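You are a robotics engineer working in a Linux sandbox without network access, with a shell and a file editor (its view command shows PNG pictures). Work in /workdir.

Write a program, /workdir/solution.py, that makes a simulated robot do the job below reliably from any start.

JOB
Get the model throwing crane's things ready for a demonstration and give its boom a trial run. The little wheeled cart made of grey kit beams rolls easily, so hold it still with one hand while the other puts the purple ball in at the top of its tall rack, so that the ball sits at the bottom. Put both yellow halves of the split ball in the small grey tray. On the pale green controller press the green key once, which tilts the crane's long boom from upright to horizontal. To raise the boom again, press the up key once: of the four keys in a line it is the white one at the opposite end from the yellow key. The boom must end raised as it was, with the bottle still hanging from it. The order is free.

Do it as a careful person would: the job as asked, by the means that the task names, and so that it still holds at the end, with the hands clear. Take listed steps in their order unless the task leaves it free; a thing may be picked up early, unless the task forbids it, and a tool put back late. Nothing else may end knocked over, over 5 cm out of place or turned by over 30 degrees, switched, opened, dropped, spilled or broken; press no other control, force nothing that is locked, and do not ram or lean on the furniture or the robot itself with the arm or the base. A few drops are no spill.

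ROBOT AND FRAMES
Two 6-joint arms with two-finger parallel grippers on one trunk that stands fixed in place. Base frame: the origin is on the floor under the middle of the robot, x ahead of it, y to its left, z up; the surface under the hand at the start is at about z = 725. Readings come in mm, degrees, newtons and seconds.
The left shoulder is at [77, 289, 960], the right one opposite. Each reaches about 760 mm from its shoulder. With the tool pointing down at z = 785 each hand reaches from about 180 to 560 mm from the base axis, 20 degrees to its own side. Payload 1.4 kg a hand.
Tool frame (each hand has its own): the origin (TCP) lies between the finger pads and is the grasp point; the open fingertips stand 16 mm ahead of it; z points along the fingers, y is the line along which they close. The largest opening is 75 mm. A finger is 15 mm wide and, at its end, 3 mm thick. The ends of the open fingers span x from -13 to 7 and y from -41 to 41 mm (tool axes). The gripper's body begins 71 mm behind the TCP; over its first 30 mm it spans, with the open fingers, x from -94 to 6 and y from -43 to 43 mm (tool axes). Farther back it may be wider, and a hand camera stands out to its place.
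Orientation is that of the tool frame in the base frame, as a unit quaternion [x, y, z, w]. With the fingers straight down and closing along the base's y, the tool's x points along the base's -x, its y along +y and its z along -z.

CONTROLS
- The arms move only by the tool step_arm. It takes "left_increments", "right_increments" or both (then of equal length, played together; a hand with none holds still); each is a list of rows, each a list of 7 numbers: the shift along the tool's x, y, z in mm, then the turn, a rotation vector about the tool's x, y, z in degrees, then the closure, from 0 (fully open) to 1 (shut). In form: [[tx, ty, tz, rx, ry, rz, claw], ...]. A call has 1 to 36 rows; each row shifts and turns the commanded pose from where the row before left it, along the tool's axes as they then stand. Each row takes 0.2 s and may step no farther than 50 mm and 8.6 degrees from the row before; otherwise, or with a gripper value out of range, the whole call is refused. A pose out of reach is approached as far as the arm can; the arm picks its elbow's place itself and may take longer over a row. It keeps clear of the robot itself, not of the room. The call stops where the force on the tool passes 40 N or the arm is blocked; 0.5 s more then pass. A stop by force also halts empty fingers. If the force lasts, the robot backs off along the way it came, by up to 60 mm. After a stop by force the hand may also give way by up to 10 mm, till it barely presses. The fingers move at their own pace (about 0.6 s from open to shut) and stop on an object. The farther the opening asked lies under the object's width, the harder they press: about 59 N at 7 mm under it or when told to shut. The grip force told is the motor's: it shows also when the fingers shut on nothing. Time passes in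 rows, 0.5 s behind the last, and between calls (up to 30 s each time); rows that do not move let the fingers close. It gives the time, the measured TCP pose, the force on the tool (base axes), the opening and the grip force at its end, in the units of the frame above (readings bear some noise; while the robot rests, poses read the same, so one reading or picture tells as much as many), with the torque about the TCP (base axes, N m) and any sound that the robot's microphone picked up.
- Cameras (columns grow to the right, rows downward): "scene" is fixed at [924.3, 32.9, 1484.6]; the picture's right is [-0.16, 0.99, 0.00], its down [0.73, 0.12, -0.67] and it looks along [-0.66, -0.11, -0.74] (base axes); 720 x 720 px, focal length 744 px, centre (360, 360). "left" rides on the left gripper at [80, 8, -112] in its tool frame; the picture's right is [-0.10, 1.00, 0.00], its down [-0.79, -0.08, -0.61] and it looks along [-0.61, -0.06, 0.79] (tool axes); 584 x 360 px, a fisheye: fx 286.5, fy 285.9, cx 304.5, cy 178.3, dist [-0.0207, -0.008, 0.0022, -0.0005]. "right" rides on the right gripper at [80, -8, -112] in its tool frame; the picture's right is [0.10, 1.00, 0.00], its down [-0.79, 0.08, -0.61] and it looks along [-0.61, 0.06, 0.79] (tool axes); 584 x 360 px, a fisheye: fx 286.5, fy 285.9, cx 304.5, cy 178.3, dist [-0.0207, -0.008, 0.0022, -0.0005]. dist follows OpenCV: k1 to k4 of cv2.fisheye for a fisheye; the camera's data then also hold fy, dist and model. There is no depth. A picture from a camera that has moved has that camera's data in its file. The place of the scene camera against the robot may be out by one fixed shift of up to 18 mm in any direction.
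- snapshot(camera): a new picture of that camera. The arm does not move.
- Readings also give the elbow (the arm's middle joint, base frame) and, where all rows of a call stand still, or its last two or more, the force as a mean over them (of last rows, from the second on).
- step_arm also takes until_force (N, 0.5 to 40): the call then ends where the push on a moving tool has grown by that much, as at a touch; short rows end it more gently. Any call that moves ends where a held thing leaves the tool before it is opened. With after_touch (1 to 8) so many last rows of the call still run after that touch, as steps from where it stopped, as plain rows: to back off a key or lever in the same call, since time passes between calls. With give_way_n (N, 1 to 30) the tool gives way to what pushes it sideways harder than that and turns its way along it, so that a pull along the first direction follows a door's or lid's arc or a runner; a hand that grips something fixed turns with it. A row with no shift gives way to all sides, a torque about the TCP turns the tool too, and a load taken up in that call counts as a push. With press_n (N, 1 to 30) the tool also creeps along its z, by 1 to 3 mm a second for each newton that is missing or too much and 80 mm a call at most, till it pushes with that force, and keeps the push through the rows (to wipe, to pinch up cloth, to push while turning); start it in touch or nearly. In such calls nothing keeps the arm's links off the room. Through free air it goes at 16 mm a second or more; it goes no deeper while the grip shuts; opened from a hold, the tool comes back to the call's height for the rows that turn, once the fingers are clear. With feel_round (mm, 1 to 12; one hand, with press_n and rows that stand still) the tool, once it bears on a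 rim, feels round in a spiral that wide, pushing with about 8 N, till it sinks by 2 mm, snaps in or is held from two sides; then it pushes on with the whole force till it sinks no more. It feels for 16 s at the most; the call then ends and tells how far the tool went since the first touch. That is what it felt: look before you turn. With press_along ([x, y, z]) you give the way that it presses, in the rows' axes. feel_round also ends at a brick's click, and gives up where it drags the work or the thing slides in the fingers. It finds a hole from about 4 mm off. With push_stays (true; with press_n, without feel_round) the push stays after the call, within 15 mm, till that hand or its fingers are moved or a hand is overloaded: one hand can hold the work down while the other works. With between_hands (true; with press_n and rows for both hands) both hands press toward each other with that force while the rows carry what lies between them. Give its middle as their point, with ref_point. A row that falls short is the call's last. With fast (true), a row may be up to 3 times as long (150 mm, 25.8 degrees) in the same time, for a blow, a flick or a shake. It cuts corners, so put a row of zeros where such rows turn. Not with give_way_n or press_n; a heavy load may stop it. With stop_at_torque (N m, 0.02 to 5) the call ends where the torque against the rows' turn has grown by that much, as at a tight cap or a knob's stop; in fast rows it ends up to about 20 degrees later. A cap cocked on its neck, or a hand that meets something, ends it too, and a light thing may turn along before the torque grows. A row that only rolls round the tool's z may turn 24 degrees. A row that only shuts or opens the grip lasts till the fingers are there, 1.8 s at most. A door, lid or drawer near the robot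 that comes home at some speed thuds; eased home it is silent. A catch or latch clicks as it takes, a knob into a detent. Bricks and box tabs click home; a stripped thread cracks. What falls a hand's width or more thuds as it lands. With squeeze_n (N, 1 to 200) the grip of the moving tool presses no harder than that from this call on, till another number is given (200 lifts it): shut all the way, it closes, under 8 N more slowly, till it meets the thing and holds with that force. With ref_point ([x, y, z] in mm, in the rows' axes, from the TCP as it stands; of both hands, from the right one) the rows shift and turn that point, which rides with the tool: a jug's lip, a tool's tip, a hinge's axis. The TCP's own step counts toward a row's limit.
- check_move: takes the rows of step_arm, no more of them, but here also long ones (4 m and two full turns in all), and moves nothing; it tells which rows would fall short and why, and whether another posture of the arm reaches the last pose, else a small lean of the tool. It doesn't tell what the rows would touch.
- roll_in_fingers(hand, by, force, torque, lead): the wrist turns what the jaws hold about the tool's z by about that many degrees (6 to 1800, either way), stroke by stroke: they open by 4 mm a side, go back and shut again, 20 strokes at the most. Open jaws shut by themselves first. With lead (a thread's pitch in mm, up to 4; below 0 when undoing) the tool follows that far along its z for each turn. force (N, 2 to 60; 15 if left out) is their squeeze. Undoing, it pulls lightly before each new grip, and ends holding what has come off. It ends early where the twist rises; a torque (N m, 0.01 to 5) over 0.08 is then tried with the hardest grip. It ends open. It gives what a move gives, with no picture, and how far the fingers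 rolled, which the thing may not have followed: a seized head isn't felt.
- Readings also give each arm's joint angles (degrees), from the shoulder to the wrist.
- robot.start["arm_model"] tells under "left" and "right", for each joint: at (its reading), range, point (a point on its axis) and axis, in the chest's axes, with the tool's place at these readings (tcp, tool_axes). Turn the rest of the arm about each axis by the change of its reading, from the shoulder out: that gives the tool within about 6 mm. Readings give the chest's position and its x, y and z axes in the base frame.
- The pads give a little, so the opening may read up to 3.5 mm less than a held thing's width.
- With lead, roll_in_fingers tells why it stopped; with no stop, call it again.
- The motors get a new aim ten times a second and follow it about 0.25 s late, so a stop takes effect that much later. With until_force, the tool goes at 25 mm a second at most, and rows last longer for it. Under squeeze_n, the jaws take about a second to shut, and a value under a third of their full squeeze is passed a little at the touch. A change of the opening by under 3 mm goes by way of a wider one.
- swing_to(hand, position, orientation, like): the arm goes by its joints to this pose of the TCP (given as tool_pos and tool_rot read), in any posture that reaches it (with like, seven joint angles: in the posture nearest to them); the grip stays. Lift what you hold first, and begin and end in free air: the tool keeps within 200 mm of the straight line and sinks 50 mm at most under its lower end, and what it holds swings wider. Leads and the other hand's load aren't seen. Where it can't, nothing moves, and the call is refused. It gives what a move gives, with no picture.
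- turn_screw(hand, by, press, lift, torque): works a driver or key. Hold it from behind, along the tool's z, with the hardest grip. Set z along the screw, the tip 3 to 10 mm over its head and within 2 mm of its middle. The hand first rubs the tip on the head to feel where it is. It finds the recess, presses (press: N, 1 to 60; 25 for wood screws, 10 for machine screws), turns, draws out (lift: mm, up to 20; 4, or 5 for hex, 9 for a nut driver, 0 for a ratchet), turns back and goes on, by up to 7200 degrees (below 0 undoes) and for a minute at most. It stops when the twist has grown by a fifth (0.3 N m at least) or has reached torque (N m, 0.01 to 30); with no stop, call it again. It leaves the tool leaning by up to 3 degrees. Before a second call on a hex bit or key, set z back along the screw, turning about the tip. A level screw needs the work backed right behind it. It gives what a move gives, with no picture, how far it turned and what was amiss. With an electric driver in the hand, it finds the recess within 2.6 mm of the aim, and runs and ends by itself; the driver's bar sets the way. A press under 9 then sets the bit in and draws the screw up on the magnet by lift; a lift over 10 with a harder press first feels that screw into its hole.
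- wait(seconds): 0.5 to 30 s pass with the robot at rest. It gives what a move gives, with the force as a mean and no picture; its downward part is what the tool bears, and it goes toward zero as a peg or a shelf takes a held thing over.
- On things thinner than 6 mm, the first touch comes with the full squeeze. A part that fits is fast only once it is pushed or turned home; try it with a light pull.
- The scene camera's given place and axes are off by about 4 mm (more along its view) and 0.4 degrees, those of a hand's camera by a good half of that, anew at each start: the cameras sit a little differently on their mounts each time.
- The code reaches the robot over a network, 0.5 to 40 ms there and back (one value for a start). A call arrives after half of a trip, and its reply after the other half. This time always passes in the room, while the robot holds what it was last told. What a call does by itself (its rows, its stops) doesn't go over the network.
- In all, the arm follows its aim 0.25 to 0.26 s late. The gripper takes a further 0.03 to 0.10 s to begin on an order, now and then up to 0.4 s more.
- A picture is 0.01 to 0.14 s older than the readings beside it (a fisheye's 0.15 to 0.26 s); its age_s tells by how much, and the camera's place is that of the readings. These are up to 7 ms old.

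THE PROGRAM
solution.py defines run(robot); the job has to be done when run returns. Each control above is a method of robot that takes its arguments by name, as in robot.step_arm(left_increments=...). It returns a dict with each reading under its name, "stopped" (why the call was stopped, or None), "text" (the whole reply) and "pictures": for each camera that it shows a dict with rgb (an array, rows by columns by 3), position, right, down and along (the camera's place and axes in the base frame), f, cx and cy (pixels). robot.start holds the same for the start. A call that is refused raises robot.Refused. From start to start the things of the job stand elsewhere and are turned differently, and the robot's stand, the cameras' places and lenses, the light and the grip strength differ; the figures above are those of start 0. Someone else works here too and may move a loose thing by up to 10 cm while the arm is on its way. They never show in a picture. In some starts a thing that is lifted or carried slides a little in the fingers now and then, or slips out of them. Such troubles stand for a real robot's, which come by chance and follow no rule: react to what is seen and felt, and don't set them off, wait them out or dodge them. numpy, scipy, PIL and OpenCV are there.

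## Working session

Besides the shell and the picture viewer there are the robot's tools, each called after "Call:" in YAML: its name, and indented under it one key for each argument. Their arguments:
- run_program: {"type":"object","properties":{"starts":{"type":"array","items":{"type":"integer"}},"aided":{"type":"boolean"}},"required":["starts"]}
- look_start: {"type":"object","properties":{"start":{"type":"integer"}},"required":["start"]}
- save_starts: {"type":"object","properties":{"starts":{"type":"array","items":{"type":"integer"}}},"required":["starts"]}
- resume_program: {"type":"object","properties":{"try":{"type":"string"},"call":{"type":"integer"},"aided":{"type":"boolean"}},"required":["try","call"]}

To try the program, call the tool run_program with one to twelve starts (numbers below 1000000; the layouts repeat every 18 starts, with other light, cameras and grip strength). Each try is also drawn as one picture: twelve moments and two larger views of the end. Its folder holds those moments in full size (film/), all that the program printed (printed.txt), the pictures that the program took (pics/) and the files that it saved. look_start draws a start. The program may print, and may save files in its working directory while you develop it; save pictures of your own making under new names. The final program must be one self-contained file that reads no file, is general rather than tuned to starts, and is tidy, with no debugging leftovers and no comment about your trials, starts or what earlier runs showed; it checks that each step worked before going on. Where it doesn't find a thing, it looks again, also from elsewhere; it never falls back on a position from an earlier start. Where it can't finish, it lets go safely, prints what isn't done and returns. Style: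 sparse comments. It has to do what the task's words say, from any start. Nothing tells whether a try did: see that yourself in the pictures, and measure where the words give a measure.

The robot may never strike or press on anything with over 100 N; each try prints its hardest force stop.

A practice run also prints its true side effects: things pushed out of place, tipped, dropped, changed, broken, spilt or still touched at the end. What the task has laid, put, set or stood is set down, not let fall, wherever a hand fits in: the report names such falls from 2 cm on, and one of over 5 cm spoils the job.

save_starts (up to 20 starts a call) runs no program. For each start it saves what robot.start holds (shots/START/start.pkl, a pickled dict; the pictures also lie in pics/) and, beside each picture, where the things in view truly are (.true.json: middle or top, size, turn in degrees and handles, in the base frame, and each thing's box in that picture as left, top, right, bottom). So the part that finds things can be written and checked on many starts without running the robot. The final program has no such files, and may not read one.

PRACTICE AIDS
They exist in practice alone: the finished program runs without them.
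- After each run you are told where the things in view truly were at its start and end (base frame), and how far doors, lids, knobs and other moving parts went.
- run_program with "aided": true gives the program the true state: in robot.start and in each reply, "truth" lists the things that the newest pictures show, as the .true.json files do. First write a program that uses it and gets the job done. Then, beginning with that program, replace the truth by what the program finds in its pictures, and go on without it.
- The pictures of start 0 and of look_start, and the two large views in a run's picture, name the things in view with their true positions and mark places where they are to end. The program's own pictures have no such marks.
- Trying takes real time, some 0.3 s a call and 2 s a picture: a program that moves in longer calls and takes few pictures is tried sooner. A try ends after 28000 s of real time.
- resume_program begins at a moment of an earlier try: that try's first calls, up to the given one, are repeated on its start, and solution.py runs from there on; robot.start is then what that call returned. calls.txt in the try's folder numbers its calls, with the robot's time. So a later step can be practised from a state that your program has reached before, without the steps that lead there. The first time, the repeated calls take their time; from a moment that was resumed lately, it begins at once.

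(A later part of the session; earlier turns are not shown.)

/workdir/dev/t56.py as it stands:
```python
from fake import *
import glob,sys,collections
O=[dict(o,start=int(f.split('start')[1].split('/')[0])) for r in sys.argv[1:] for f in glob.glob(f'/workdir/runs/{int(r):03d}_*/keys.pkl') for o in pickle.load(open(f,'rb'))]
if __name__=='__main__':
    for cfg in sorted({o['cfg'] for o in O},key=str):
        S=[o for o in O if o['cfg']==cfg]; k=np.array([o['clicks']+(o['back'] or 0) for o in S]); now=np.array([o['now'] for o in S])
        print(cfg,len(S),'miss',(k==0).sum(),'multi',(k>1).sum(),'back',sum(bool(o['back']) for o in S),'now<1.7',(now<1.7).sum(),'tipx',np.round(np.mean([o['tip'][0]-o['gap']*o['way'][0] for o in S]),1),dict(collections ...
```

```bash
cd /workdir/dev; cat > t64.py <<'E'
import sys; sys.argv=['','37']
from t56 import *
np.set_printoptions(precision=1,suppress=True,linewidth=200)
for st in (1002,339,1001,1003):
    T=[o for o in O if o['start']==st]
    print(st)
    for o in T[:(70 if st==1002 else 6)]: print(o['cfg'],o['key'],o['clicks'],o['back'],round(o['now'],1),o['calls'],'q',np.array(o['q']),'dq',np.array(o['dq']),'tip',o['tip'],round(o['lag'],1))
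E
python t64.py; head -30 ../runs/037_start1002/out.txt; cat src/c_arm.py
```

```text
1002
30 0 1 0 2.0 9 q [ 24.2  59.5  94.3 -33.   95.2 -87. ] dq [ 0.   0.9  1.6 -1.8 -0.1 -0.4] tip [ -6.8   3.7 -12.5] -10.0
30 1 1 0 2.0 8 q [ 24.7  62.2  88.1 -28.2 105.9 -79.9] dq [-0.1  0.5  1.5 -1.8  0.  -0.5] tip [-4.9  3.2 -8.8] -8.3
24 0 1 0 2.0 9 q [ 24.   59.7  94.1 -33.3  94.7 -87.2] dq [ 0.   0.7  1.6 -1.4  0.  -0.2] tip [ -7.6   3.  -12.4] -10.4
24 1 1 0 1.7 10 q [ 25.1  62.3  86.8 -26.9 106.6 -79.6] dq [-0.1  0.5  1.5 -1.2 -0.1 -0.1] tip [ -6.4   3.3 -10.7] -7.0
30 0 1 0 2.0 11 q [ 24.3  60.   93.9 -32.6  95.4 -86.7] dq [ 0.1  0.6  1.6 -2.4  0.  -0.5] tip [-5.9  2.1 -8.9] -7.0
30 1 1 0 2.0 10 q [ 23.5  61.   90.4 -30.  100.3 -83.5] dq [ 0.   0.9  1.1 -1.5 -0.1 -0.4] tip [ -4.9   2.1 -10.9] -7.0
24 0 2 0 1.5 11 q [ 24.1  59.8  94.  -32.9  94.9 -87.1] dq [ 0.   0.6  1.4 -1.5 -0.1 -0.4] tip [ -6.1   3.1 -10.3] -10.1
24 1 1 0 2.0 10 q [ 24.7  62.3  87.6 -27.7 105.8 -80. ] dq [ 0.   0.7  1.2 -1.7  0.  -0.2] tip [-4.4  2.2 -8.5] -9.4
30 0 1 0 2.0 9 q [ 24.4  59.6  94.1 -32.8  95.3 -86.7] dq [ 0.1  0.7  1.6 -1.6  0.  -0.3] tip [ -7.    2.9 -11.2] -9.4
30 1 1 0 2.0 8 q [ 24.6  61.7  87.4 -26.8 105.5 -79.9] dq [ 0.   0.8  1.8 -1.8  0.  -0.5] tip [ -7.4   3.  -13.3] -10.2
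24 0 1 0 1.9 9 q [ 24.6  59.7  93.8 -32.4  95.5 -86.4] dq [ 0.   0.5  1.8 -1.4  0.1 -0.1] tip [ -7.6   2.9 -10.9] -9.7
24 1 1 0 1.7 10 q [ 24.6  62.2  87.4 -27.1 105.6 -79.7] dq [ 0.   0.6  1.2 -1.5  0.  -0.6] tip [-4.   2.1 -8.2] -8.6
30 0 1 0 2.0 11 q [ 24.2  59.7  94.1 -32.9  94.9 -86.8] dq [ 0.   0.9  1.6 -2.2  0.  -0.5] tip [ -6.4   2.6 -11. ] -10.2
30 1 1 0 2.0 8 q [ 24.5  61.8  87.9 -27.7 105.4 -79.9] dq [ 0.   0.8  1.7 -1.9  0.  -0.4] tip [ -6.3   2.9 -11.7] -9.0
24 0 1 0 1.5 9 q [ 24.4  59.8  94.4 -33.4  95.4 -86.8] dq [-0.2  0.4  1.5 -1.2 -0.1 -0.1] tip [-6.   4.2 -8.7] -9.4
24 1 1 0 1.8 8 q [ 24.6  62.   88.3 -28.1 105.5 -80.1] dq [ 0.1  0.5  1.  -1.1  0.  -0.2] tip [-4.5  0.9 -7.3] -8.8
30 0 1 0 1.9 11 q [ 24.1  59.9  94.2 -33.1  94.7 -87.1] dq [ 0.   0.6  1.4 -1.6 -0.1 -0.5] tip [-5.8  2.5 -9.3] -10.4
30 1 1 0 2.0 8 q [ 24.5  62.   87.8 -27.6 105.5 -79.9] dq [ 0.   0.6  1.7 -2.1  0.  -0.3] tip [-5.5  3.1 -9.7] -10.5
24 0 1 0 1.9 9 q [ 24.3  59.5  94.3 -33.   94.9 -87. ] dq [ 0.   0.7  1.7 -1.6  0.  -0.4] tip [ -7.3   3.  -11.4] -10.8
24 1 1 0 2.0 10 q [ 23.3  61.4  90.  -29.9 100.3 -83.5] dq [ 0.   0.7  1.3 -1.7  0.  -0.4] tip [-5.1  1.9 -8.8] -9.8
30 0 1 0 2.0 9 q [ 24.5  59.6  94.3 -32.9  95.6 -86.6] dq [ 0.1  0.8  1.7 -2.3  0.  -0.4] tip [ -6.6   2.7 -10.4] -9.9
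30 1 1 0 2.0 8 q [ 24.6  61.7  88.2 -27.8 105.7 -79.8] dq [ 0.1  0.8  1.6 -2.1  0.1 -0.3] tip [ -6.2   2.1 -11.8] -9.8
24 0 1 0 1.4 9 q [ 24.6  59.7  94.4 -33.2  95.8 -86.5] dq [ 0.   0.4  1.5 -1.2 -0.1 -0.1] tip [-6.5  2.9 -9.5] -10.1
24 1 1 0 1.9 10 q [ 24.6  62.2  87.4 -27.2 105.8 -79.8] dq [ 0.2  0.7  1.1 -1.5  0.1 -0.2] tip [-4.8  1.2 -8.4] -10.3
30 0 2 0 2.0 11 q [ 24.4  59.6  94.  -32.6  95.2 -86.8] dq [ 0.   0.8  1.8 -2.1  0.  -0.4] tip [ -7.7   3.  -12.2] -11.5
30 1 1 0 2.0 8 q [ 24.8  62.   88.1 -27.7 106.  -79.6] dq [-0.1  0.9  1.2 -2.3  0.  -0.6] tip [-3.7  2.8 -8.8] -9.4
24 0 2 0 1.8 9 q [ 24.5  59.7  94.6 -33.7  95.4 -86.5] dq [-0.2  0.4  1.5 -0.9 -0.1 -0.2] tip [-6.2  4.4 -9.9] -10.0
24 1 1 0 1.8 8 q [ 24.8  62.   88.1 -27.9 105.9 -79.6] dq [-0.1  0.5  1.5 -1.5  0.  -0.4] tip [-5.2  3.1 -9. ] -10.4
30 0 2 1 2.0 9 q [ 24.4  59.5  93.8 -32.6  95.3 -86.6] dq [ 0.   0.8  2.1 -2.1 -0.1 -0.5] tip [ -8.7   4.1 -14. ] -11.3
30 1 2 0 2.0 8 q [ 24.5  61.3  88.  -27.4 105.2 -80. ] dq [ 0.1  1.   1.6 -1.5  0.1 -0.2] tip [ -7.7   3.1 -15. ] -10.5
24 0 1 0 1.4 9 q [ 24.6  59.5  93.9 -32.2  95.6 -86.6] dq [ 0.   0.7  1.4 -1.5  0.  -0.1] tip [ -6.5   2.8 -11.6] -9.7
24 1 1 0 1.9 10 q [ 24.7  62.1  87.9 -27.9 105.6 -80. ] dq [ 0.   0.6  1.1 -0.9  0.  -0.4] tip [-5.3  2.4 -9.9] -10.7
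30 0 1 0 2.0 9 q [ 24.3  59.5  93.9 -32.5  95.1 -86.8] dq [ 0.1  0.8  1.7 -1.7  0.  -0.4] tip [ -7.8   3.2 -12.6] -9.7
30 1 1 0 2.0 10 q [ 24.6  61.9  87.6 -27.5 105.4 -79.8] dq [ 0.   0.7  1.9 -2.3  0.1 -0.6] tip [ -7.3   2.7 -11.9] -10.6
24 0 1 0 1.6 11 q [ 24.1  59.5  94.4 -33.   94.7 -87. ] dq [ 0.   0.7  1.2 -1.1 -0.1 -0.4] tip [ -6.1   3.  -10.9] -8.4
24 1 1 0 1.5 10 q [ 24.6  61.9  87.7 -27.2 105.5 -79.8] dq [ 0.   0.7  1.2 -1.5  0.1 -0.5] tip [-4.8  2.8 -9.8] -8.0
30 0 1 0 2.0 11 q [ 24.2  59.8  94.  -33.3  94.7 -87.1] dq [ 0.   0.9  1.7 -2.   0.  -0.4] tip [ -7.5   3.6 -12.4] -10.3
30 1 1 0 2.0 8 q [ 23.1  60.9  90.9 -30.5  99.8 -83.7] dq [ 0.2  0.9  1.5 -2.   0.3 -0.4] tip [ -6.5   2.8 -11.8] -8.3
24 0 1 0 1.9 9 q [ 24.5  59.7  94.1 -33.   95.3 -86.7] dq [ 0.1  0.6  1.5 -1.2  0.1 -0.4] tip [ -7.3   2.9 -11.5] -11.6
24 1 1 0 2.0 8 q [ 24.6  61.5  88.  -27.4 105.6 -80.1] dq [ 0.   0.9  1.4 -1.4 -0.1 -0.3] tip [ -6.8   2.9 -13.4] -11.9
30 0 1 0 2.0 9 q [ 24.4  59.5  94.3 -33.   95.3 -86.7] dq [ 0.1  0.8  1.7 -1.8  0.  -0.4] tip [ -7.6   3.1 -12.8] -12.0
30 1 1 0 2.0 8 q [ 24.6  61.4  87.9 -27.8 105.5 -80. ] dq [ 0.   0.9  1.8 -1.2  0.  -0.3] tip [ -8.8   4.4 -15.4] -12.2
24 0 1 0 1.5 9 q [ 24.5  59.5  94.2 -32.9  95.4 -86.7] dq [ 0.   0.6  1.5 -1.2  0.1 -0.2] tip [ -6.9   3.3 -11.4] -11.8
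24 1 3 0 1.9 10 q [ 24.6  62.1  87.6 -27.3 105.7 -79.9] dq [ 0.   0.5  1.5 -1.6  0.  -0.5] tip [-5.9  3.  -9.7] -10.7
30 0 2 0 2.0 11 q [ 24.3  59.8  94.5 -33.3  95.  -86.9] dq [-0.1  0.8  1.6 -2.3 -0.1 -0.5] tip [-5.1  2.7 -9.4] -11.3
30 1 2 0 2.0 8 q [ 24.4  61.9  88.4 -28.4 105.3 -80.2] dq [ 0.1  0.7  1.7 -2.3  0.  -0.5] tip [ -6.2   2.7 -10. ] -11.4
24 0 1 0 1.4 9 q [ 24.2  59.5  94.6 -33.5  95.  -86.9] dq [ 0.   0.5  1.6 -1.   0.  -0.4] tip [ -7.5   3.3 -11. ] -10.8
24 1 2 0 2.0 8 q [ 24.6  61.9  87.5 -27.4 106.  -79.8] dq [ 0.1  0.7  1.6 -1.6  0.  -0.2] tip [ -6.9   2.6 -12.3] -11.7
30 0 1 0 2.0 9 q [ 24.2  59.6  94.3 -32.9  95.  -86.9] dq [ 0.1  0.6  1.6 -1.5  0.  -0.4] tip [ -7.7   2.3 -11.5] -10.1
30 1 1 0 2.0 8 q [ 24.6  61.8  87.8 -27.1 106.  -79.8] dq [ 0.   0.6  1.7 -2.   0.  -0.4] tip [ -6.7   3.7 -11.7] -10.8
24 0 1 0 1.5 9 q [ 24.2  59.6  94.4 -33.4  95.1 -86.9] dq [ 0.   0.6  1.5 -1.2 -0.2 -0.7] tip [ -6.7   2.8 -11.3] -12.2
24 1 1 0 2.0 8 q [ 24.5  61.6  88.1 -28.  105.6 -79.9] dq [ 0.   0.7  1.5 -1.   0.  -0.5] tip [ -7.    3.7 -12.9] -12.8
30 0 1 0 2.0 9 q [ 24.1  59.5  94.8 -33.7  94.7 -86.9] dq [-0.1  0.7  1.8 -1.7 -0.2 -0.7] tip [ -7.5   3.6 -11.9] -12.6
30 1 1 0 2.0 10 q [ 23.3  61.1  90.6 -30.6 100.  -83.5] dq [ 0.   1.   1.  -1.6  0.2 -0.4] tip [ -4.7   1.7 -10.3] -11.1
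24 0 1 0 2.0 9 q [ 24.1  59.5  94.6 -33.5  94.8 -87. ] dq [ 0.   0.8  1.3 -1.2  0.  -0.4] tip [ -6.4   2.4 -11.9] -11.9
24 1 1 0 2.0 8 q [ 24.6  61.8  88.2 -27.6 105.9 -79.8] dq [ 0.   0.9  0.9 -1.4  0.  -0.3] tip [-3.9  2.  -9.4] -10.2
30 0 1 1 1.9 9 q [ 24.4  59.8  94.1 -33.1  95.5 -86.6] dq [ 0.   0.5  1.9 -1.9  0.  -0.5] tip [ -7.8   3.5 -10.9] -12.0
30 1 1 0 2.0 10 q [ 24.7  62.   87.8 -27.5 105.7 -79.8] dq [ 0.   0.6  1.4 -1.6  0.  -0.5] tip [-5.   2.1 -9.5] -10.6
24 0 1 0 1.5 9 q [ 24.2  59.5  94.6 -33.4  95.1 -86.9] dq [-0.2  0.5  1.9 -1.6 -0.6 -0.5] tip [ -7.8   3.  -11.6] -12.7
24 1 1 0 1.9 12 q [ 25.   62.2  87.5 -27.  105.9 -79.6] dq [ 0.   0.4  1.2 -1.3  0.  -0.3] tip [-5.   2.4 -8. ] -9.4
30 0 1 1 2.0 9 q [ 24.2  59.3  94.3 -32.6  95.1 -86.7] dq [-0.1  0.7  1.6 -1.3 -0.2 -0.7] tip [ -7.4   3.5 -12.8] -11.2
30 1 1 0 2.0 10 q [ 23.5  60.9  90.4 -29.6 100.2 -83.3] dq [ 0.   0.8  1.5 -2.   0.  -0.7] tip [ -6.1   2.7 -11. ] -11.8
339
30 0 1 0 2.0 12 q [ 39.6  63.9  72.4 -14.3 105.6 -79.8] dq [ 0.1  1.1  0.9 -1.   0.4 -0.2] tip [ -4.    3.6 -14.6] -10.6
30 1 1 0 2.0 12 q [ 40.1  68.5  66.  -12.2 116.9 -73.6] dq [-0.1  0.6  1.4 -2.1  0.2 -0.5] tip [-2.1  3.3 -9.1] -7.5
24 0 1 0 2.0 12 q [ 39.7  64.1  72.  -14.  105.7 -79.9] dq [ 0.   0.9  0.9 -0.7  0.3 -0.3] tip [ -4.4   4.4 -14. ] -9.1
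24 1 2 0 2.0 9 q [ 40.1  68.6  65.8 -12.2 116.9 -73.7] dq [ 0.   0.8  0.7 -1.2  0.4 -0.2] tip [-1.9  3.  -9.2] -6.2
30 0 1 0 2.0 12 q [ 39.9  64.2  72.2 -14.5 106.2 -79.6] dq [ 0.1  1.1  0.8 -1.1  0.6 -0.1] tip [ -3.4   3.6 -14.3] -9.7
30 1 1 0 2.0 12 q [ 39.9  68.5  62.9  -7.  116.2 -72.2] dq [ 0.1  0.9  1.3 -1.2  0.7 -0.3] tip [ -4.    4.7 -13.8] -10.6
1001
30 0 1 0 2.0 8 q [ 32.2  70.5  64.6 -14.2  98.7 -84.5] dq [ 0.   0.7  1.8 -1.5  0.  -0.1] tip [ -5.6   3.6 -14.9] -13.1
30 1 1 0 2.0 9 q [ 32.4  74.2  55.3  -6.5 109.1 -77.5] dq [ 0.   0.9  2.3 -2.9  0.  -0.5] tip [ -5.1   3.6 -17.7] -14.1
24 0 1 0 1.5 8 q [ 32.1  70.2  64.9 -13.9  98.5 -84.6] dq [ 0.   0.6  1.9 -1.6  0.   0. ] tip [ -5.7   3.8 -14.5] -13.7
24 1 1 0 1.5 11 q [ 32.5  75.   55.4  -7.2 108.9 -77.6] dq [-0.1  0.5  0.8 -1.1  0.  -0.1] tip [-1.4  2.5 -8.1] -10.4
30 0 1 0 2.0 8 q [ 32.1  70.5  65.  -14.1  98.6 -84.5] dq [ 0.1  0.7  1.8 -2.3  0.  -0.6] tip [ -4.5   2.5 -12.8] -12.9
30 1 1 0 2.0 10 q [ 32.5  74.4  55.6  -7.1 109.  -77.5] dq [ 0.   0.7  1.5 -1.4  0.2 -0.6] tip [ -4.7   2.9 -13.5] -12.8
1003
30 0 1 0 2.0 9 q [ 31.9  59.9  84.9 -23.7  99.6 -83.9] dq [-0.1  0.8  2.1 -1.8  0.1 -0.3] tip [ -7.4   6.  -16.6] -11.7
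30 1 1 0 2.0 10 q [ 32.2  63.1  77.8 -17.4 110.4 -76.3] dq [ 0.1  0.8  1.3 -1.3  0.3 -0.5] tip [ -5.4   2.5 -13.4] -9.0
24 0 1 0 1.8 9 q [ 31.9  59.7  85.5 -24.   99.8 -83.6] dq [ 0.   0.9  1.5 -1.3 -0.1 -0.5] tip [ -6.3   4.3 -14.5] -10.7
24 1 1 0 1.9 11 q [ 32.1  62.9  78.4 -17.8 110.2 -76.5] dq [ 0.1  0.7  1.2 -1.1  0.1 -0.4] tip [ -4.8   2.8 -12.3] -7.3
30 0 1 0 2.0 13 q [ 33.5  61.   82.5 -21.4 105.6 -79.9] dq [ 0.   0.9  1.5 -1.2  0.  -0.6] tip [ -6.3   4.8 -15.7] -9.7
30 1 1 0 2.0 12 q [ 32.4  63.   77.9 -17.4 110.4 -76.4] dq [ 0.2  0.8  1.6 -1.8  0.3 -0.2] tip [ -6.    2.5 -13.2] -8.1
   survey set() {'cart': (332, -51, -126), 'cont': (644, 93, -119), 'tray': (443, 171, 126)} [ 491.8 -133.1  751.3] False [508.9 269.  751.2]1 [498.9  43.4 751.3]1 in
     sight controller 0.84 [  3.1  -3.1 -15.1] [0.7 2.1 1.2]
     sight controller 0.83 [  3.4  -4.2 -15.1] [0.8 2.  1.2]
     sight controller 0.73 [  6.7  -7.6 -14.8] [0.7 2.2 1.2]
   hover 22.9 5.3 5.6
     sight controller 0.69 [  6.9  -8.7 -14.9] [0.8 2.5 1.2]
   hover 14.5 1.2 2.1
  !! 15 None ['heard: click']
     sight controller 0.82 [  2.6  -3.4 -13.9] [0.7 2.  1.2]
     sight controller 0.72 [  5.9  -6.8 -13.5] [0.5 2.  1.3]
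   hover 25.1 5.4 6.3
     sight controller 0.64 [  6.8  -9.1 -14.2] [0.8 2.2 1.2]
   hover 11.0 0.7 2.5
  !! 26 None ['heard: click']
     sight controller 0.84 [  4.   -2.1 -15.2] [0.6 2.  1.1]
     sight controller 0.83 [  4.8  -2.9 -14.7] [0.7 2.1 1.1]
     sight controller 0.73 [  7.7  -5.9 -14.8] [0.4 2.3 1.1]
   hover 24.0 6.2 6.5
     sight controller 0.71 [  8.4  -7.  -14.9] [0.7 2.4 1.1]
   hover 14.4 -0.1 1.9
  !! 13 None ['heard: click']
     sight controller 0.83 [  2.3  -6.2 -13.7] [0.8 2.  1.2]
     sight controller 0.68 [  6.2 -10.2 -13.9] [0.5 2.3 1.4]
   hover 22.2 5.3 7.8
     sight controller 0.64 [  6.5 -13.6 -13.9] [0.8 2.2 1.1]
   hover 11.2 0.0 4.7
     sight controller 0.66 [  5.8 -13.5 -13.6] [0.8 2.1 1.2]
   hover 13.6 -1.2 1.3
  !! 27 None ['heard: click']
     sight controller 0.84 [  2.5  -9.7 -15.6] [0.5 2.1 0.9]

# ---------------------------------------------------------------- arms

JOINTS = [0, 1, 3, 4, 5, 6]
TOO_HARD = 40
SOFTNESS = np.array([1, 1, 2, 2, 0, 0])
FINGERTIP = np.array([0.0, 0.0, 16.0])
# Spheres (x, y, z, radius) in the tool frame; a finger's y counts from its pad.
FINGER = np.array([(-3, 1, 11, 5), (3, 1, 11, 5), (2, 2, -2, 5), (-13, 2, 0, 5), (1, 4, -16, 7), (-24, 4, -14, 7),
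                   (-2, 8, -36, 10), (-38, 7, -31, 9), (-54, 10, -48, 11), (-6, 13, -62, 14), (-38, 13, -62, 14),
                   (-66, 13, -64, 13), (-85, 12, -69, 12)], float)
FINGER_CORNERS = np.array([(8, -1, 17), (8, 4, 17), (-9, -1, 17), (-9, 4, 17), (8, -1, -70), (8, 27, -57), (8, 27, -70),
                           (-94, -1, -62), (-94, 25, -62)], float)
PALM = np.array([(x, y, -85, 18) for x in (-10, -43, -76) for y in (-34, 0, 34)]
                + [(-43, 0, z, 32) for z in (-115, -145, -175)]
                + [(x, 0, -123, 11) for x in (5, 30, 55)] + [(84, 0, -123, 22)], float)
# Edges of the open left gripper that its camera sees; the right one is its mirror image.
GRIPPER_EDGES = [
    [(7, 39.3, 12.2), (7, 44.8, -14), (7, 59.2, -48.5), (7, 60, -69.1), (7, 31.7, -69.4)],
    [(7, -40.2, 12), (7, -44.3, -11.9), (7, -62.2, -55.1), (7, -62, -62.2), (7, -41.9, -62.2)],
    [(-7.9, 37.5, 13.2), (-38.8, 37.5, -34.5)], [(-5.4, -37.5, 14.5), (-48.1, -37.5, -45.6)],
    [(7, 25.2, -63.9), (7, 1.9, -65), (7, 2.5, -76.6)],
    [(7, -22.7, -77.8), (7, 23.7, -77.9)], [(7, -22.2, -81), (7, 24, -81)]]


def find_mount(view, tool, side):
    """Where the camera truly sits in the tool frame, from the open gripper's edges in its picture."""
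    ends = np.array([pair for line in GRIPPER_EDGES for pair in zip(line, line[1:])]) * [1, 1 if side == "left" else -1, 1]
    points = tool(np.linspace(ends[:, 0], ends[:, 1], 14))
    across = unit(view.project(points[2:]) - view.project(points[:-2]))[..., ::-1] * [1, -1]
    grey, shift = np.log(view.rgb.astype(np.float32).mean(2) + 10), np.zeros(3)
    for sigma, step, count in ((1.6, 0.7, 12), (1.0, 0.2, 5)):
        slopes = np.dstack(np.gradient(blur(grey, sigma))[::-1])

        def fit(shifts):
            found = view.sample(slopes, points[1:-1] - shifts[:, None, None])
            return np.tanh(np.abs((found * across).sum(-1)) / 0.03).mean((1, 2))

        shifts = shift + step * np.array(list(itertools.product(range(-count, count + 1), repeat=3)))
        scores = np.concatenate([fit(part) for part in np.array_split(shifts, 25)]) - 5e-4 * (shifts ** 2).sum(1)
        shift = shifts[np.argmax(scores)]
    return tool.inverse() @ view.pose.shifted(shift)


class Kinematics:
    """One arm's chain, for whole batches of postures."""

    def __init__(self, start, side):
        model = start["arm_model"][side]
        chest = Pose(start["chest position"], np.array(start["chest axes"]).T)
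        self.rest = np.array(model["at"])[JOINTS]
        self.limits = np.array(model["range"])[JOINTS]
        self.points = chest(np.array(model["point"])[JOINTS])
        self.axes = unit(np.array(model["axis"])[JOINTS] @ chest.R.T)
        self.tool = chest @ Pose(model["tcp"], Rotation.from_matrix(np.array(model["tool_axes"]).T).as_matrix())
        _, shoulder, elbow, wrist, motor, _ = self.points
        centre = self.tool([-43, 0, -167])
        self.links = [(1, np.linspace(shoulder, elbow, 4)[1:], 42), (2, np.linspace(elbow, wrist, 7)[1:], 40),
                      (3, np.linspace(wrist, centre, 3)[1:2], 38),
                      (3, centre + np.outer([36, 64], unit(motor - centre)), 36)]

    def chain(self, q):
        R, t, frames = np.tile(np.eye(3), (len(q), 1, 1)), np.zeros((len(q), 3)), []
        for i in range(6):
            step = turn(np.outer(q[:, i] - self.rest[i], self.axes[i]))
            t = t + np.einsum("nij,nj->ni", R, self.points[i] - step @ self.points[i])
            R = R @ step
            frames.append((R, t))
        return frames, R @ self.tool.p + t, R @ self.tool.R
< truncated lines 184-203 >
...= self.chain(q)
        hand = [PALM] + [(FINGER + [0, opening / 2, 0, 0]) * [1, side, 1, 1] for side in (-1, 1)]
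        hand = np.vstack(hand if load is None else hand + [np.r_[load.in_tool, RADIUS]])
        centres, radii = [hand[:, :3] @ R.transpose(0, 2, 1) + p[:, None]], [hand[:, 3]]
        for link, points, radius in self.links:
            F, t = frames[link]
            centres.append(points @ F.transpose(0, 2, 1) + t[:, None])
            radii.append(np.full(len(points), radius))
        return np.concatenate(centres, 1), np.concatenate(radii)


class Plan:
    """A stand-off pose with its posture, and the goal that is approached from there."""

    def __init__(self, cost, above, goal, posture):
        self.cost, self.above, self.goal, self.posture = cost, above, goal, posture

    def turned(self, spin, about):
        swing = Pose(about - spin @ about, spin)
        return Plan(self.cost, swing @ self.above, swing @ self.goal, self.posture)


class Stroke:
    """A fingertip's way down along which the soft joints yield, so that pressing on neither slides nor bounces it."""

    def __init__(self, arm, pose):
        self.kin = arm.kin
        self.posture = arm.kin.solve(pose.p[None], pose.R[None], arm.joints)[0]
        _, p, R = arm.kin.chain(self.posture + np.vstack([np.zeros(6), 0.1 * np.eye(6)]))
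        tips = p + R @ FINGERTIP
        J = (tips[1:] - tips[0]) / 0.1
        self.rates = -J[:, 2] * SOFTNESS / np.linalg.norm(J[:, 2] * SOFTNESS @ J)
        self.way = self.rates @ J

    def poses(self, start, lengths):
        _, p, R = self.kin.chain(self.posture + np.outer([0, *lengths], self.rates))
        origin = start @ Pose(p[0], R[0]).inverse()
        return [origin @ Pose(a, b) for a, b in zip(p[1:], R[1:])]


class Arm:
    def __init__(self, cell, side):
        self.cell, self.side = cell, side
        self.kin = Kinematics(cell.robot.start, side)
        self.command, self.adrift = self.pose, False
        self.mount = find_mount(View(cell.robot.start["pictures"][side]), self.pose, side)
        self.claw = 0.0
        self.load = self.picked = self.way_out = None
        self.misfit = np.zeros(3)

    def read(self, name):
        return self.cell.readings[f"{self.side}_{name}"]

    @property
    def pose(self):
        return Pose(self.read("tool_pos"), Rotation.from_quat(self.read("tool_rot")).as_matrix())

    @property
    def joints(self):
        return np.array(self.read("joint angles"))[JOINTS]

    @property
    def opening(self):
        return self.read("gripper_width")

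    def heading_to(self, point):
        return bearing(point - self.kin.points[0])

    def outline(self):
        """The arm as obstacles for the other one."""
        frames, p, R = self.kin.chain(self.joints[None])
        tool = Pose(p[0], R[0])
        elbow, wrist, motor = (frames[i][0][0] @ self.kin.points[i] + frames[i][1][0] for i in (2, 3, 4))
        y = self.opening / 2
        return [Box.rod(self.kin.points[0], elbow, 50), Box.rod(elbow, wrist, 50),
                Box.rod(wrist, tool([-43, 0, -110]), 45), Box.rod(motor, motor, 62),
                Box(tool, (-94, -y - 27, -100), (7, y + 27, -50), 5), Box(tool, (-65, -y - 15, -50), (7, y + 15, -15), 5),
                Box(tool, (-35, -y - 5, -15), (7, y + 5, 16), 5), Box.rod(tool([0, 0, -123]), tool([84, 0, -123]), 25)]

    def clearance(self, q, obstacles, opening=None):
        centres, radii = self.kin.spheres(q, self.opening if opening is None else opening, self.load)
        return np.stack([(box.distance(centres) - radii).min(1) for box in obstacles], 1)

    def choose(self, options, obstacles, opening, touched=(), loaded=True):
        """The best of several (cost, stand-off, goal) by reach and room; only the goal may be close to what is touched."""
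        poses = [pose for option in options for pose in option[1:]]
        p = np.array([pose.p for pose in poses])
        q, slack = self.kin.solve(p, np.array([pose.R for pose in poses]), self.kin.rest)
        centres, radii = self.kin.spheres(q, opening, self.load if loaded else None)
        # At the goal the aim is true at the fingertips, and less so the farther back a part lies.
        wanted = np.minimum(30, 2 + 0.15 * np.linalg.norm(centres - p[:, None], axis=2))
        wanted[::2] = 40
        lack = np.stack([np.maximum(0, 1 - (box.distance(centres) - radii) / wanted).max(1)
                         for box in [*touched, *obstacles]], 1)
        lack[1::2, :len(touched)] = 0
        cost = (8 * lack ** 2 + 30 * np.maximum(0, lack - 1)).sum(1)
        cost += 4 * np.maximum(0, 1 - slack / 18) ** 2 + 1e3 * (slack < 3) + (np.maximum(0, 68 - q[:, 2]) / 14) ** 3
        cost = cost.reshape(-1, 2).max(1) + [option[0] for option in options]
        best = int(np.argmin(cost))
        self.why = (lack[2 * best:2 * best + 2], [*touched, *obstacles], q[2 * best:2 * best + 2])  # DEV
        return Plan(cost[best], *options[best][1:], q[2 * best])

    def route(self, goal, obstacles, wanted=50.0):
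        """A short joint path to a posture that keeps its distance from the obstacles."""
        start = self.joints
        s = np.linspace(0, 1, 25)[:, None]
        straight = start + s * (goal - start)
        bends = np.hstack([np.sin(np.pi * s), np.sin(2 * np.pi * s)])
        ends = np.minimum(self.clearance(straight[[0, -1]], obstacles), wanted)
        fade = np.minimum(1, 5 * s)
        needed = np.minimum(ends[0] + (wanted - ends[0]) * fade, ends[1] + (wanted - ends[1]) * fade[::-1])

        def rate(shapes):
            paths = straight + bends @ shapes
            room = self.clearance(paths.reshape(-1, 6), obstacles).reshape(len(paths), len(s), -1)
            cost = (np.maximum(0, needed - room) ** 2).sum((1, 2)) * 0.2
            cost += (np.maximum(0, 5 - self.kin.slack(paths[:, 1:-1])) ** 2).sum(1) * 5
            cost += np.linalg.norm(np.diff(paths, axis=1) * [2, 2, 1.5, 1, 1, 0.5], axis=2).sum(1)
            return cost, paths, (room - np.minimum(ends.min(0), 4)).min((1, 2)), (needed - room).max((1, 2))

        random = np.random.default_rng(0)
        best, spread = np.zeros((2, 6)), np.array([[14, 18, 18, 22, 22, 25], [7, 9, 9, 11, 11, 12.0]])
        _, paths, safe, short = rate(best[None])
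        pick = 0
        for _ in range(0 if short[0] < 4 else 9):
            shapes = np.concatenate([best[None], best + spread * random.standard_normal((70, 2, 6))])
            cost, paths, safe, short = rate(shapes)
            pick = int(np.argmin(cost))
            best, spread = shapes[pick], spread * 0.72
        if safe[pick] < -6:
            raise Trouble("no clear way there")
        return paths[pick]

    def play(self, poses, stride=28.0, rest=0, **options):
        """Commands the tool through the poses, then lets it rest for some rows."""
        rows, at = [], self.command
        for pose in poses:
            shift, spin = pose.p - at.p, rotvec(at.R.T @ pose.R)
            n = int(max(1, np.ceil(np.linalg.norm(shift) / stride), np.ceil(np.linalg.norm(spin) / 7)))
            for _ in range(n):
                rows.append([*map(float, shift / n @ at.R), *map(float, spin / n), self.claw])
                at = Pose(at.p + shift / n, at.R @ turn(spin / n))
        rows += [[0.0] * 6 + [self.claw]] * rest
        for i in range(0, len(rows), 36):
            stopped = self.cell.step(**{f"{self.side}_increments": rows[i:i + 36]}, **options)
            if stopped or "out of reach" in self.cell.readings["text"]:
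                self.cell.wait(1)
                self.command, self.adrift = self.pose, True
                raise Trouble(f"the {self.side} arm stopped short: {stopped or 'out of reach'}")
        self.command = at
        for arm in self.cell.arms:
            if arm.load and not arm.holds():
                raise Trouble(f"the {arm.load.name} slipped")

    def glide(self, goal, stride=11.0):
        """Goes straight to a pose, easing in and out, since the arm swings past an abrupt stop."""
        start, spin = self.command, rotvec(self.command.R.T @ goal.R)
        n = int(max(np.linalg.norm(goal.p - start.p) / stride, np.linalg.norm(spin) / 4)) + 3
        self.play([Pose(start.p + s * (goal.p - start.p), start.R @ turn(s * spin)) for s in eased(n)], rest=1)

    def move(self, goal, within):
        """Goes to a pose and takes out the lag of the soft joints."""
        self.glide(goal.shifted(np.clip(self.command.p - self.pose.p, -8, 8)))
        for _ in range(4):
            miss = goal.p - self.pose.p
            if np.linalg.norm(miss) < within or np.linalg.norm(self.command.p + miss - goal.p) > 22:
                break
            self.glide(self.command.shifted(miss))

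    def travel(self, posture):
        self.back_out()
        if np.abs(posture - self.joints).max() < 3:
            return
        path = self.route(posture, self.cell.obstacles(self))
        _, p, R = self.kin.chain(path)
        pace = np.maximum(np.linalg.norm(np.diff(p, axis=0), axis=1) / 26,
                          np.linalg.norm(rotvec(R[:-1].transpose(0, 2, 1) @ R[1:]), axis=1) / 6.5)
        pace = np.r_[0, np.cumsum(pace + 1e-6)]
        n = int(np.ceil(pace[-1])) + 2
        marks = np.r_[0.4, np.arange(1, n - 1), n - 1.4, n - 1] / (n - 1) * pace[-1]
        _, p, R = self.kin.chain(np.stack([np.interp(marks, pace, joint) for joint in path.T], 1))
        self.play([Pose(a, b) for a, b in zip(p, R)], stride=40, rest=3)

    def arrive(self, plan, target):
        """Goes to the stand-off and makes sure that the target is still where the plan has it."""
        if plan.cost > TOO_HARD:
            raise Trouble(f"the {self.side} hand cannot get at the {target.name}")
        self.travel(plan.posture)
        for _ in range(3):
            offset = target.sight(self.look())
            # A large offset is the cameras' disagreement only if it comes again after a new survey.
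            if np.linalg.norm(offset[:2]) > 28 and np.linalg.norm(offset - self.misfit) > 14:
                self.misfit = offset
                raise Trouble(f"the {target.name} is not where it was")
            if np.linalg.norm(plan.above.p + offset - self.pose.p) < 16:
                break
            self.move(plan.above.shifted(offset), within=6)

    def aim_anew(self, target):
        before = target.offset
        if np.linalg.norm(target.sight(self.look()) - before) > 16:
            raise Trouble(f"the {target.name} has shifted")

    def close_in(self, plan, target, stages, within=2.0):
        """Nears the goal in stages, each a share of the stand-off, and aims anew between them."""
        for i, stage in enumerate(stages):
            if i:
                self.aim_anew(target)
            self.way_out = plan.above.shifted(target.offset)
            self.move(plan.goal.shifted(target.offset + stage * (plan.above.p - plan.goal.p)), within)
        # The command is left where the hand is, lest the joints slip towards it when the fingers move.
        self.play([self.pose], rest=1)
        self.cell.recentre(target.offset)

    def back_out(self):
        pose, self.way_out = self.way_out, None
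        if pose is not None:
            self.glide(pose, stride=16)

    def park(self):
        sign = 1 if self.side == "left" else -1
        options = []
        for x, y, heading in itertools.product((200, 230, 260), (170, 200, 230), (-20, 0, 20)):
            pose = Pose([x, sign * y, 1015], aim(heading, 18, 0))
            options.append(((abs(x - 230) + abs(y - 230) + abs(heading)) / 200, pose, pose))
        plan = self.choose(options, self.cell.obstacles(self, but=["arm"]), 75)
        self.travel(plan.posture)
        # After a stop the commanded pose is only roughly known; a swing to a given pose settles it.
        if self.adrift:
            self.adrift = False
            self.cell.readings = self.cell.robot.swing_to(
                hand=self.side, position=plan.goal.p.tolist(), like=list(self.read("joint angles")),
                orientation=Rotation.from_matrix(plan.goal.R).as_quat().tolist())
            self.command = plan.goal

    def grip(self, opening, squeeze=None):
        self.claw = float(np.clip(1 - opening / 75, 0, 1))
        self.play([], rest=3, **({} if squeeze is None else {"squeeze_n": squeeze}))

    def holds(self):
        return self.opening > 40

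    def let_go(self, opening):
        self.grip(opening)
        self.load = None

    def look(self):
        """A picture from the hand's camera, without the hand itself and what it holds."""
        view = View(self.cell.robot.snapshot(camera=self.side)["pictures"][self.side])
        view.pose = self.pose @ self.mount
        for side in (-1, 1):
            view.hide(self.pose((FINGER_CORNERS + [0, self.opening / 2, 0]) * [1, side, 1]))
        view.hide(self.pose(list(itertools.product((5, -94), (-48, 48), (-68, -110)))))
        if self.load:
            view.hide_ball(self.pose(self.load.in_tool), RADIUS + 6)
        return view


class RoundTarget:
    """The ball or a half as a hand's camera sees it; offset is how far that is from where it was planned for."""

    def __init__(self, thing):
        self.thing, self.name, self.planned, self.offset = thing, thing.name, thing.centre, np.zeros(3)

    def sight(self, view):
        found = find_rounds(view, self.thing.colour, [self.thing.opens], [self.planned + self.offset])
        offsets = [seen.centre - self.planned for seen in found]
        if not offsets:
            raise Trouble(f"the hand does not see the {self.name}")
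        self.offset = min(offsets, key=lambda offset: np.linalg.norm(offset - self.offset))
        print("     sight", self.name, self.offset)  # DEV
        return self.offset


class ModelTarget:
    """The same for a point on the cart, the tray or the controller."""

    def __init__(self, model, pose, point):
        self.model, self.name, self.point, self.offset = model, model.name, point, np.zeros(3)
        self.planned = self.pose = pose

    def sight(self, view):
        view = view_for(self.model, view)
        point, sigmas = self.pose(self.point), (4, 2.5, 2, 1.3, 1.3)
        ray = unit(point - view.pose.p)
        pose, match = self.model.fit(view, self.pose, sigmas)
        for farther, spin in ((0, 0), (25, 0), (-25, 0), (0, 7), (0, -7)):
            if match < 0.5:
                guess, _ = self.model.track(view, Pose(point + farther * ray, turn(spin * ray)) @ self.pose.shifted(-point))
                pose, match = max((pose, match), self.model.fit(view, guess, sigmas), key=lambda fit: fit[1])
        if match < min(self.model.sure, 0.4) or abs(wrap(pose.yaw - self.planned.yaw)) > 14:
            raise Trouble(f"the hand does not see the {self.name} where it was")
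        self.pose, self.offset = pose, pose(self.point) - self.planned(self.point)
        print("     sight", self.name, round(match, 2), self.offset, rotvec(pose.R @ self.planned.R.T))  # DEV
        return self.offset
```

```bash
cd /workdir; grep -n -B3 "click" runs/037_start1002/out.txt | grep -v "^--" | awk '{$1=$1};1' | cut -c1-110 | tail -130
```

```text
223- hover 22.2 5.8 7.0
224- sight controller 0.7 [ 3.5 -11.2 -14.6] [0.8 2.5 1.3]
225- hover 14.2 0.3 0.4
226: !! 14 None ['heard: click']
231- hover 12.5 1.6 2.0
232- sight controller 0.65 [ 5. -7.1 -14. ] [0.9 2. 1.7]
233- hover 12.5 -0.3 0.9
234: !! 28 None ['heard: click']
238- hover 22.4 5.5 6.2
239- sight controller 0.71 [ 6. -10.1 -14.8] [0.6 2.6 1.3]
240- hover 14.6 -0.2 1.9
241: !! 13 None ['heard: click']
246- hover 10.9 1.4 2.1
247- sight controller 0.67 [ 7.9 -8.5 -13.8] [0.6 2.2 1.6]
248- hover 14.6 -1.1 1.3
249: !! 27 None ['heard: click']
255- hover 11.5 1.8 1.9
256- sight controller 0.69 [ 6.4 -6.3 -15.1] [0.6 2.5 1.4]
257- hover 13.3 0.5 0.5
258: !! 16 None ['heard: click']
263- hover 14.2 1.6 3.0
264- sight controller 0.66 [ 6.6 -10.8 -14. ] [0.7 1.8 1.5]
265- hover 12.8 -0.3 2.3
266: !! 30 None ['heard: click']
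272- hover 14.1 1.9 2.0
273- sight controller 0.7 [ 5.9 -8.3 -14.9] [0.6 2.5 1.3]
274- hover 14.1 -1.0 1.1
275: !! 16 None ['heard: click']
278- hover 21.5 5.9 7.4
279- sight controller 0.66 [ 7.8 -9. -15.3] [0.7 2.3 1.5]
280- hover 14.7 0.9 3.6
281: !! 27 None ['heard: click']
285- hover 25.6 5.6 6.1
286- sight controller 0.7 [ 3.5 -8.4 -14.9] [0.5 2.6 1.2]
287- hover 13.7 -0.2 0.7
288: !! 14 None ['heard: click']
291- hover 24.2 6.7 6.7
292- sight controller 0.66 [ 7.4 -5.9 -13.7] [0.8 2.2 1.7]
293- hover 16.4 1.1 1.4
294: !! 25 None ['heard: click']
298- hover 24.8 4.6 5.4
299- sight controller 0.71 [ 2.9 -10. -14.5] [0.5 2.4 1.3]
300- hover 14.4 0.5 1.4
301: !! 13 None ['heard: click']
304- hover 22.1 5.9 6.0
305- sight controller 0.68 [ 8. -6.6 -13.9] [0.6 2.1 1.8]
306- hover 18.8 0.6 0.8
307: !! 24 None ['heard: click']
311- hover 25.1 4.7 5.1
312- sight controller 0.7 [ 6.3 -12. -14.8] [0.7 2.7 1.4]
313- hover 14.1 0.6 1.6
314: !! 13 None ['heard: click']
319- hover 11.9 1.6 2.3
320- sight controller 0.65 [ 7.9 -9.8 -14. ] [0.8 2.1 1.6]
321- hover 12.2 -0.8 1.9
322: !! 27 None ['heard: click, click, click']
328- hover 14.3 1.4 1.5
329- sight controller 0.68 [ 8.9 -10.1 -15.1] [0.8 2.6 1.5]
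330- hover 10.8 0.4 0.4
331: !! 16 None ['heard: click, click']
334- hover 28.2 5.1 6.3
335- sight controller 0.64 [ 4.9 -5.9 -14.2] [0.8 2.1 1.7]
336- hover 12.6 0.3 2.4
337: !! 27 None ['heard: click, click']
341- hover 24.2 5.4 5.5
342- sight controller 0.7 [ 8.1 -8.2 -15.1] [0.6 2.3 1.6]
343- hover 14.1 0.9 1.1
344: !! 14 None ['heard: click']
347- hover 24.9 7.4 7.7
348- sight controller 0.66 [ 7.4 -10.8 -13.7] [0.6 2.2 1.7]
349- hover 14.9 -0.6 1.4
350: !! 25 None ['heard: click, click']
354- hover 24.4 6.9 7.1
355- sight controller 0.69 [ 7.5 -9.1 -15. ] [0.7 2.5 1.6]
356- hover 13.4 0.4 1.2
357: !! 13 None ['heard: click']
360- hover 25.8 6.8 8.4
361- sight controller 0.65 [ 3.2 -11.6 -14.1] [0.7 1.9 1.5]
362- hover 14.2 0.2 3.8
363: !! 24 None ['heard: click']
367- hover 26.4 6.4 6.4
368- sight controller 0.7 [ 4.9 -7.3 -15. ] [0.7 2.5 1.6]
369- hover 13.9 0.5 0.6
370: !! 13 None ['heard: click']
373- hover 25.9 6.5 7.6
374- sight controller 0.67 [ 2.4 -7.8 -13.6] [0.4 2.3 1.6]
375- hover 15.4 0.1 2.6
376: !! 24 None ['heard: click']
380- hover 26.8 6.0 6.0
381- sight controller 0.69 [ 8.4 -8.7 -15.3] [0.5 2.4 1.5]
382- hover 14.2 1.2 1.3
383: !! 13 None ['heard: click']
388- hover 13.8 1.5 3.5
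389- sight controller 0.67 [ 7.2 -9. -15.2] [0.6 2.4 1.5]
390- hover 12.8 -0.4 2.2
391: !! 27 None ['heard: click']
395- hover 25.7 6.1 6.3
396- sight controller 0.69 [ 8.4 -6.9 -15.1] [0.6 2.5 1.6]
397- hover 14.1 1.1 1.5
398: !! 14 None ['heard: click']
401- hover 26.5 7.1 8.1
402- sight controller 0.63 [ 8.6 -11.7 -14.4] [0.9 2. 1.6]
403- hover 12.4 1.2 3.3
404: !! 25 None ['heard: click']
408- hover 26.4 6.1 6.6
409- sight controller 0.7 [ 4.7 -12.6 -15.2] [0.8 2.5 1.4]
410- hover 13.1 0.0 2.0
411: !! 13 None ['heard: click']
412: !! 14 None ['heard: click']
417- hover 12.5 1.3 2.1
418- sight controller 0.65 [ 4.5 -7.8 -14.1] [0.8 2.1 1.6]
419- hover 11.9 -0.2 1.7
420: !! 27 None ['heard: click']
424- hover 26.6 5.3 5.3
425- sight controller 0.69 [ 3.7 -6.5 -15. ] [0.7 2.5 1.7]
426- hover 14.4 1.3 1.4
427: !! 13 None ['heard: click']
434- hover 14.8 2.1 3.3
435- sight controller 0.63 [ 3. -10.5 -14.1] [0.9 1.8 1.5]
436- hover 10.8 -0.3 0.6
437: !! 30 None ['heard: click']
441- hover 24.1 5.4 5.5
442- sight controller 0.71 [ 5. -9.7 -14.7] [0.7 2.7 1.6]
443- hover 14.8 0.7 0.8
444: !! 13 None ['heard: click']
445: !! 14 None ['heard: click']
450- hover 15.3 1.3 3.5
451- sight controller 0.67 [ 7.7 -8.6 -14.8] [0.7 2.2 1.5]
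452- hover 13.3 0.3 0.3
453: !! 27 None ['heard: click']
```

```bash
cd /workdir; ls runs/037_start1002 runs/037_start1002/* | head -40; grep -n "def plan_press" -A28 dev/src/e_opts.py; grep -n "GREEN_KEY\|UP_KEY" dev/src/*.py | head; cat dev/x15.py
```

```text
runs/037_start1002/calls.pkl
runs/037_start1002/calls.txt
runs/037_start1002/film.png
runs/037_start1002/keys.pkl
runs/037_start1002/log.pkl
runs/037_start1002/out.txt
runs/037_start1002/printed.txt
runs/037_start1002/solution.py

runs/037_start1002:
calls.pkl
calls.txt
film
film.png
keys.pkl
log.pkl
out.txt
pics
printed.txt
solution.py

runs/037_start1002/film:
00_0s.png
01_59s.png
02_114s.png
03_191s.png
04_308s.png
05_481s.png
06_741s.png
07_921s.png
08_1137s.png
09_1402s.png
10_1730s.png
11_2026s.png

runs/037_start1002/pics:
000_left.json
000_left.png
000_right.json
000_right.png
83:def plan_press(cell, arm, key):
84-    """The shut fingers lean so that the camera beside them sees the keys and the display."""
85-    options, controller = [], cell.places[CONTROLLER]
86-    for heading, tilt in itertools.product(range(-25, 26, 5), range(31, 65, 3)):
87-        R = aim(arm.heading_to(controller(key)) + heading, tilt, 90)
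88-        options.append(option(0.15 * abs(tilt - 58), R, controller(key), FINGERTIP, 65 * UP - 20 * R[:, 2]))
89-    return arm.choose(options, cell.obstacles(arm, but=[CONTROLLER]), 0, cell.boxes(CONTROLLER))
dev/src/b_zmodels.py:44:UP_KEY, GREEN_KEY = np.array([-39.6, -11, 47.3]), np.array([-13.5, -11, 47.3])
dev/src/b_zmodels.py:48:KEYS = [(UP_KEY[:2], WHITE, ARROW), (GREEN_KEY[:2], GREEN, SQUARE * [4.2, 1.1]), ((12.6, -11), WHITE, -ARROW),
dev/src/f_job.py:154:    for key, word in ((GREEN_KEY, "LEVEL"), (UP_KEY, "UP")):
from fake import *
import core, harness, time
CFG=[(1.8,24)]
TILTS=(53,53,57,57)
REPS=36
def plan2(cell,arm,key,tilt):
    options, controller = [], cell.places[CONTROLLER]
    for heading in range(-25, 26, 5):
        R = aim(arm.heading_to(controller(key)) + heading, tilt, 90)
        options.append(option(0, R, controller(key), FINGERTIP, 65 * UP - 20 * R[:, 2]))
    return arm.choose(options, cell.obstacles(arm, but=[CONTROLLER]), 0, cell.boxes(CONTROLLER))
def run(robot):
    c=Cell(robot); c.survey('controller'); L,R=c.left,c.right; R.park(); L.grip(0,40)
    rng=np.random.default_rng(harness.which(robot)); out=[]; t0=time.time()
    clicks=lambda: c.readings.get('heard','').count('click')
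    for b in range(8):
      try:
        tilt,soft,out_=58,(1.7,2.4)[b//2%2],1; k=b%2; key,name=((GREEN_KEY,'level key'),(UP_KEY,'up key'))[k]
        L.adrift=True; L.park(); c.survey('controller')
        plan=plan_press(c,L,key); target=ModelTarget(CONTROLLER,c.places[CONTROLLER],key); L.arrive(plan,target)
        core.SOFTNESS=np.array([1,1,1,8,0,0]); lift=Stroke(L,plan.goal.shifted(target.offset))
        core.SOFTNESS=np.array([1,1,soft,2,0,0]); stroke=Stroke(L,plan.goal.shifted(target.offset)); ahead=unit(plan.goal.R[:,2]*[1,1,0])
        hover=plan.goal.shifted(target.offset+out_*ahead-HOVER*stroke.way); todo=[CFG[i] for r in range(REPS) for i in rng.permutation(len(CFG))]; n=0
        while todo and n<3*REPS*len(CFG) and time.time()-t0<4800:
            want=rng.uniform(11,15); h=hover.shifted((HOVER-want)*stroke.way)
            L.way_out,*approach=stroke.poses(h,55*(np.r_[0,eased(14)]-1))
            L.glide(L.way_out) if np.linalg.norm(L.command.p-L.way_out.p)>5 else None
            L.play(approach,rest=1); pre=clicks()
            if n%8==0 or n==1: target.sight(L.look())
            n+=1
            miss=plan.goal(FINGERTIP)+target.offset+out_*ahead-L.pose(FINGERTIP); gap=miss[2]/stroke.way[2]; aside=miss-gap*stroke.way
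            if abs(aside@ahead)<1.3 and np.linalg.norm(aside)<4 and 8.5<gap<19 and not pre:
                cfg=v,d=todo.pop(); end=gap+d
                q0,p0=L.joints,L.pose(FINGERTIP); lag=(L.command(FINGERTIP)-p0)@stroke.way
                steps=np.ones(min(36,int(end/v))); down=stroke.poses(h,end*np.cumsum(steps)/steps.sum())
                L.play(down)
                t=[x for x in c.readings['truth'] if x['name']==name]; F=turn([0,0,bearing(ahead)])
                o=dict(cfg=(soft,out_),tilt=tilt,clicks=clicks(),now=t[0]['now'] if t else -1,gap=gap,aside=aside@F,dq=L.joints-q0,q=q0,tip=(L.pose(FINGERTIP)-p0)@F,lag=lag,back=0,key=k,at=t[0]['centre'] if t else None,way=stroke.way@F)
                L.glide(L.way_out,stride=16); o['back']=clicks()
                out.append(o)
                hover=hover.shifted(.3*(aside+(gap-want)*stroke.way))
            else:
                if pre: print('pre click',gap)
                hover=hover.shifted(aside+(gap-want)*stroke.way)
        print(b,tilt,n,len(out),L.joints); L.back_out(); pickle.dump(out,open('keys.pkl','wb'))
      except Trouble as e: print(b,e)
    print(len(out))
```

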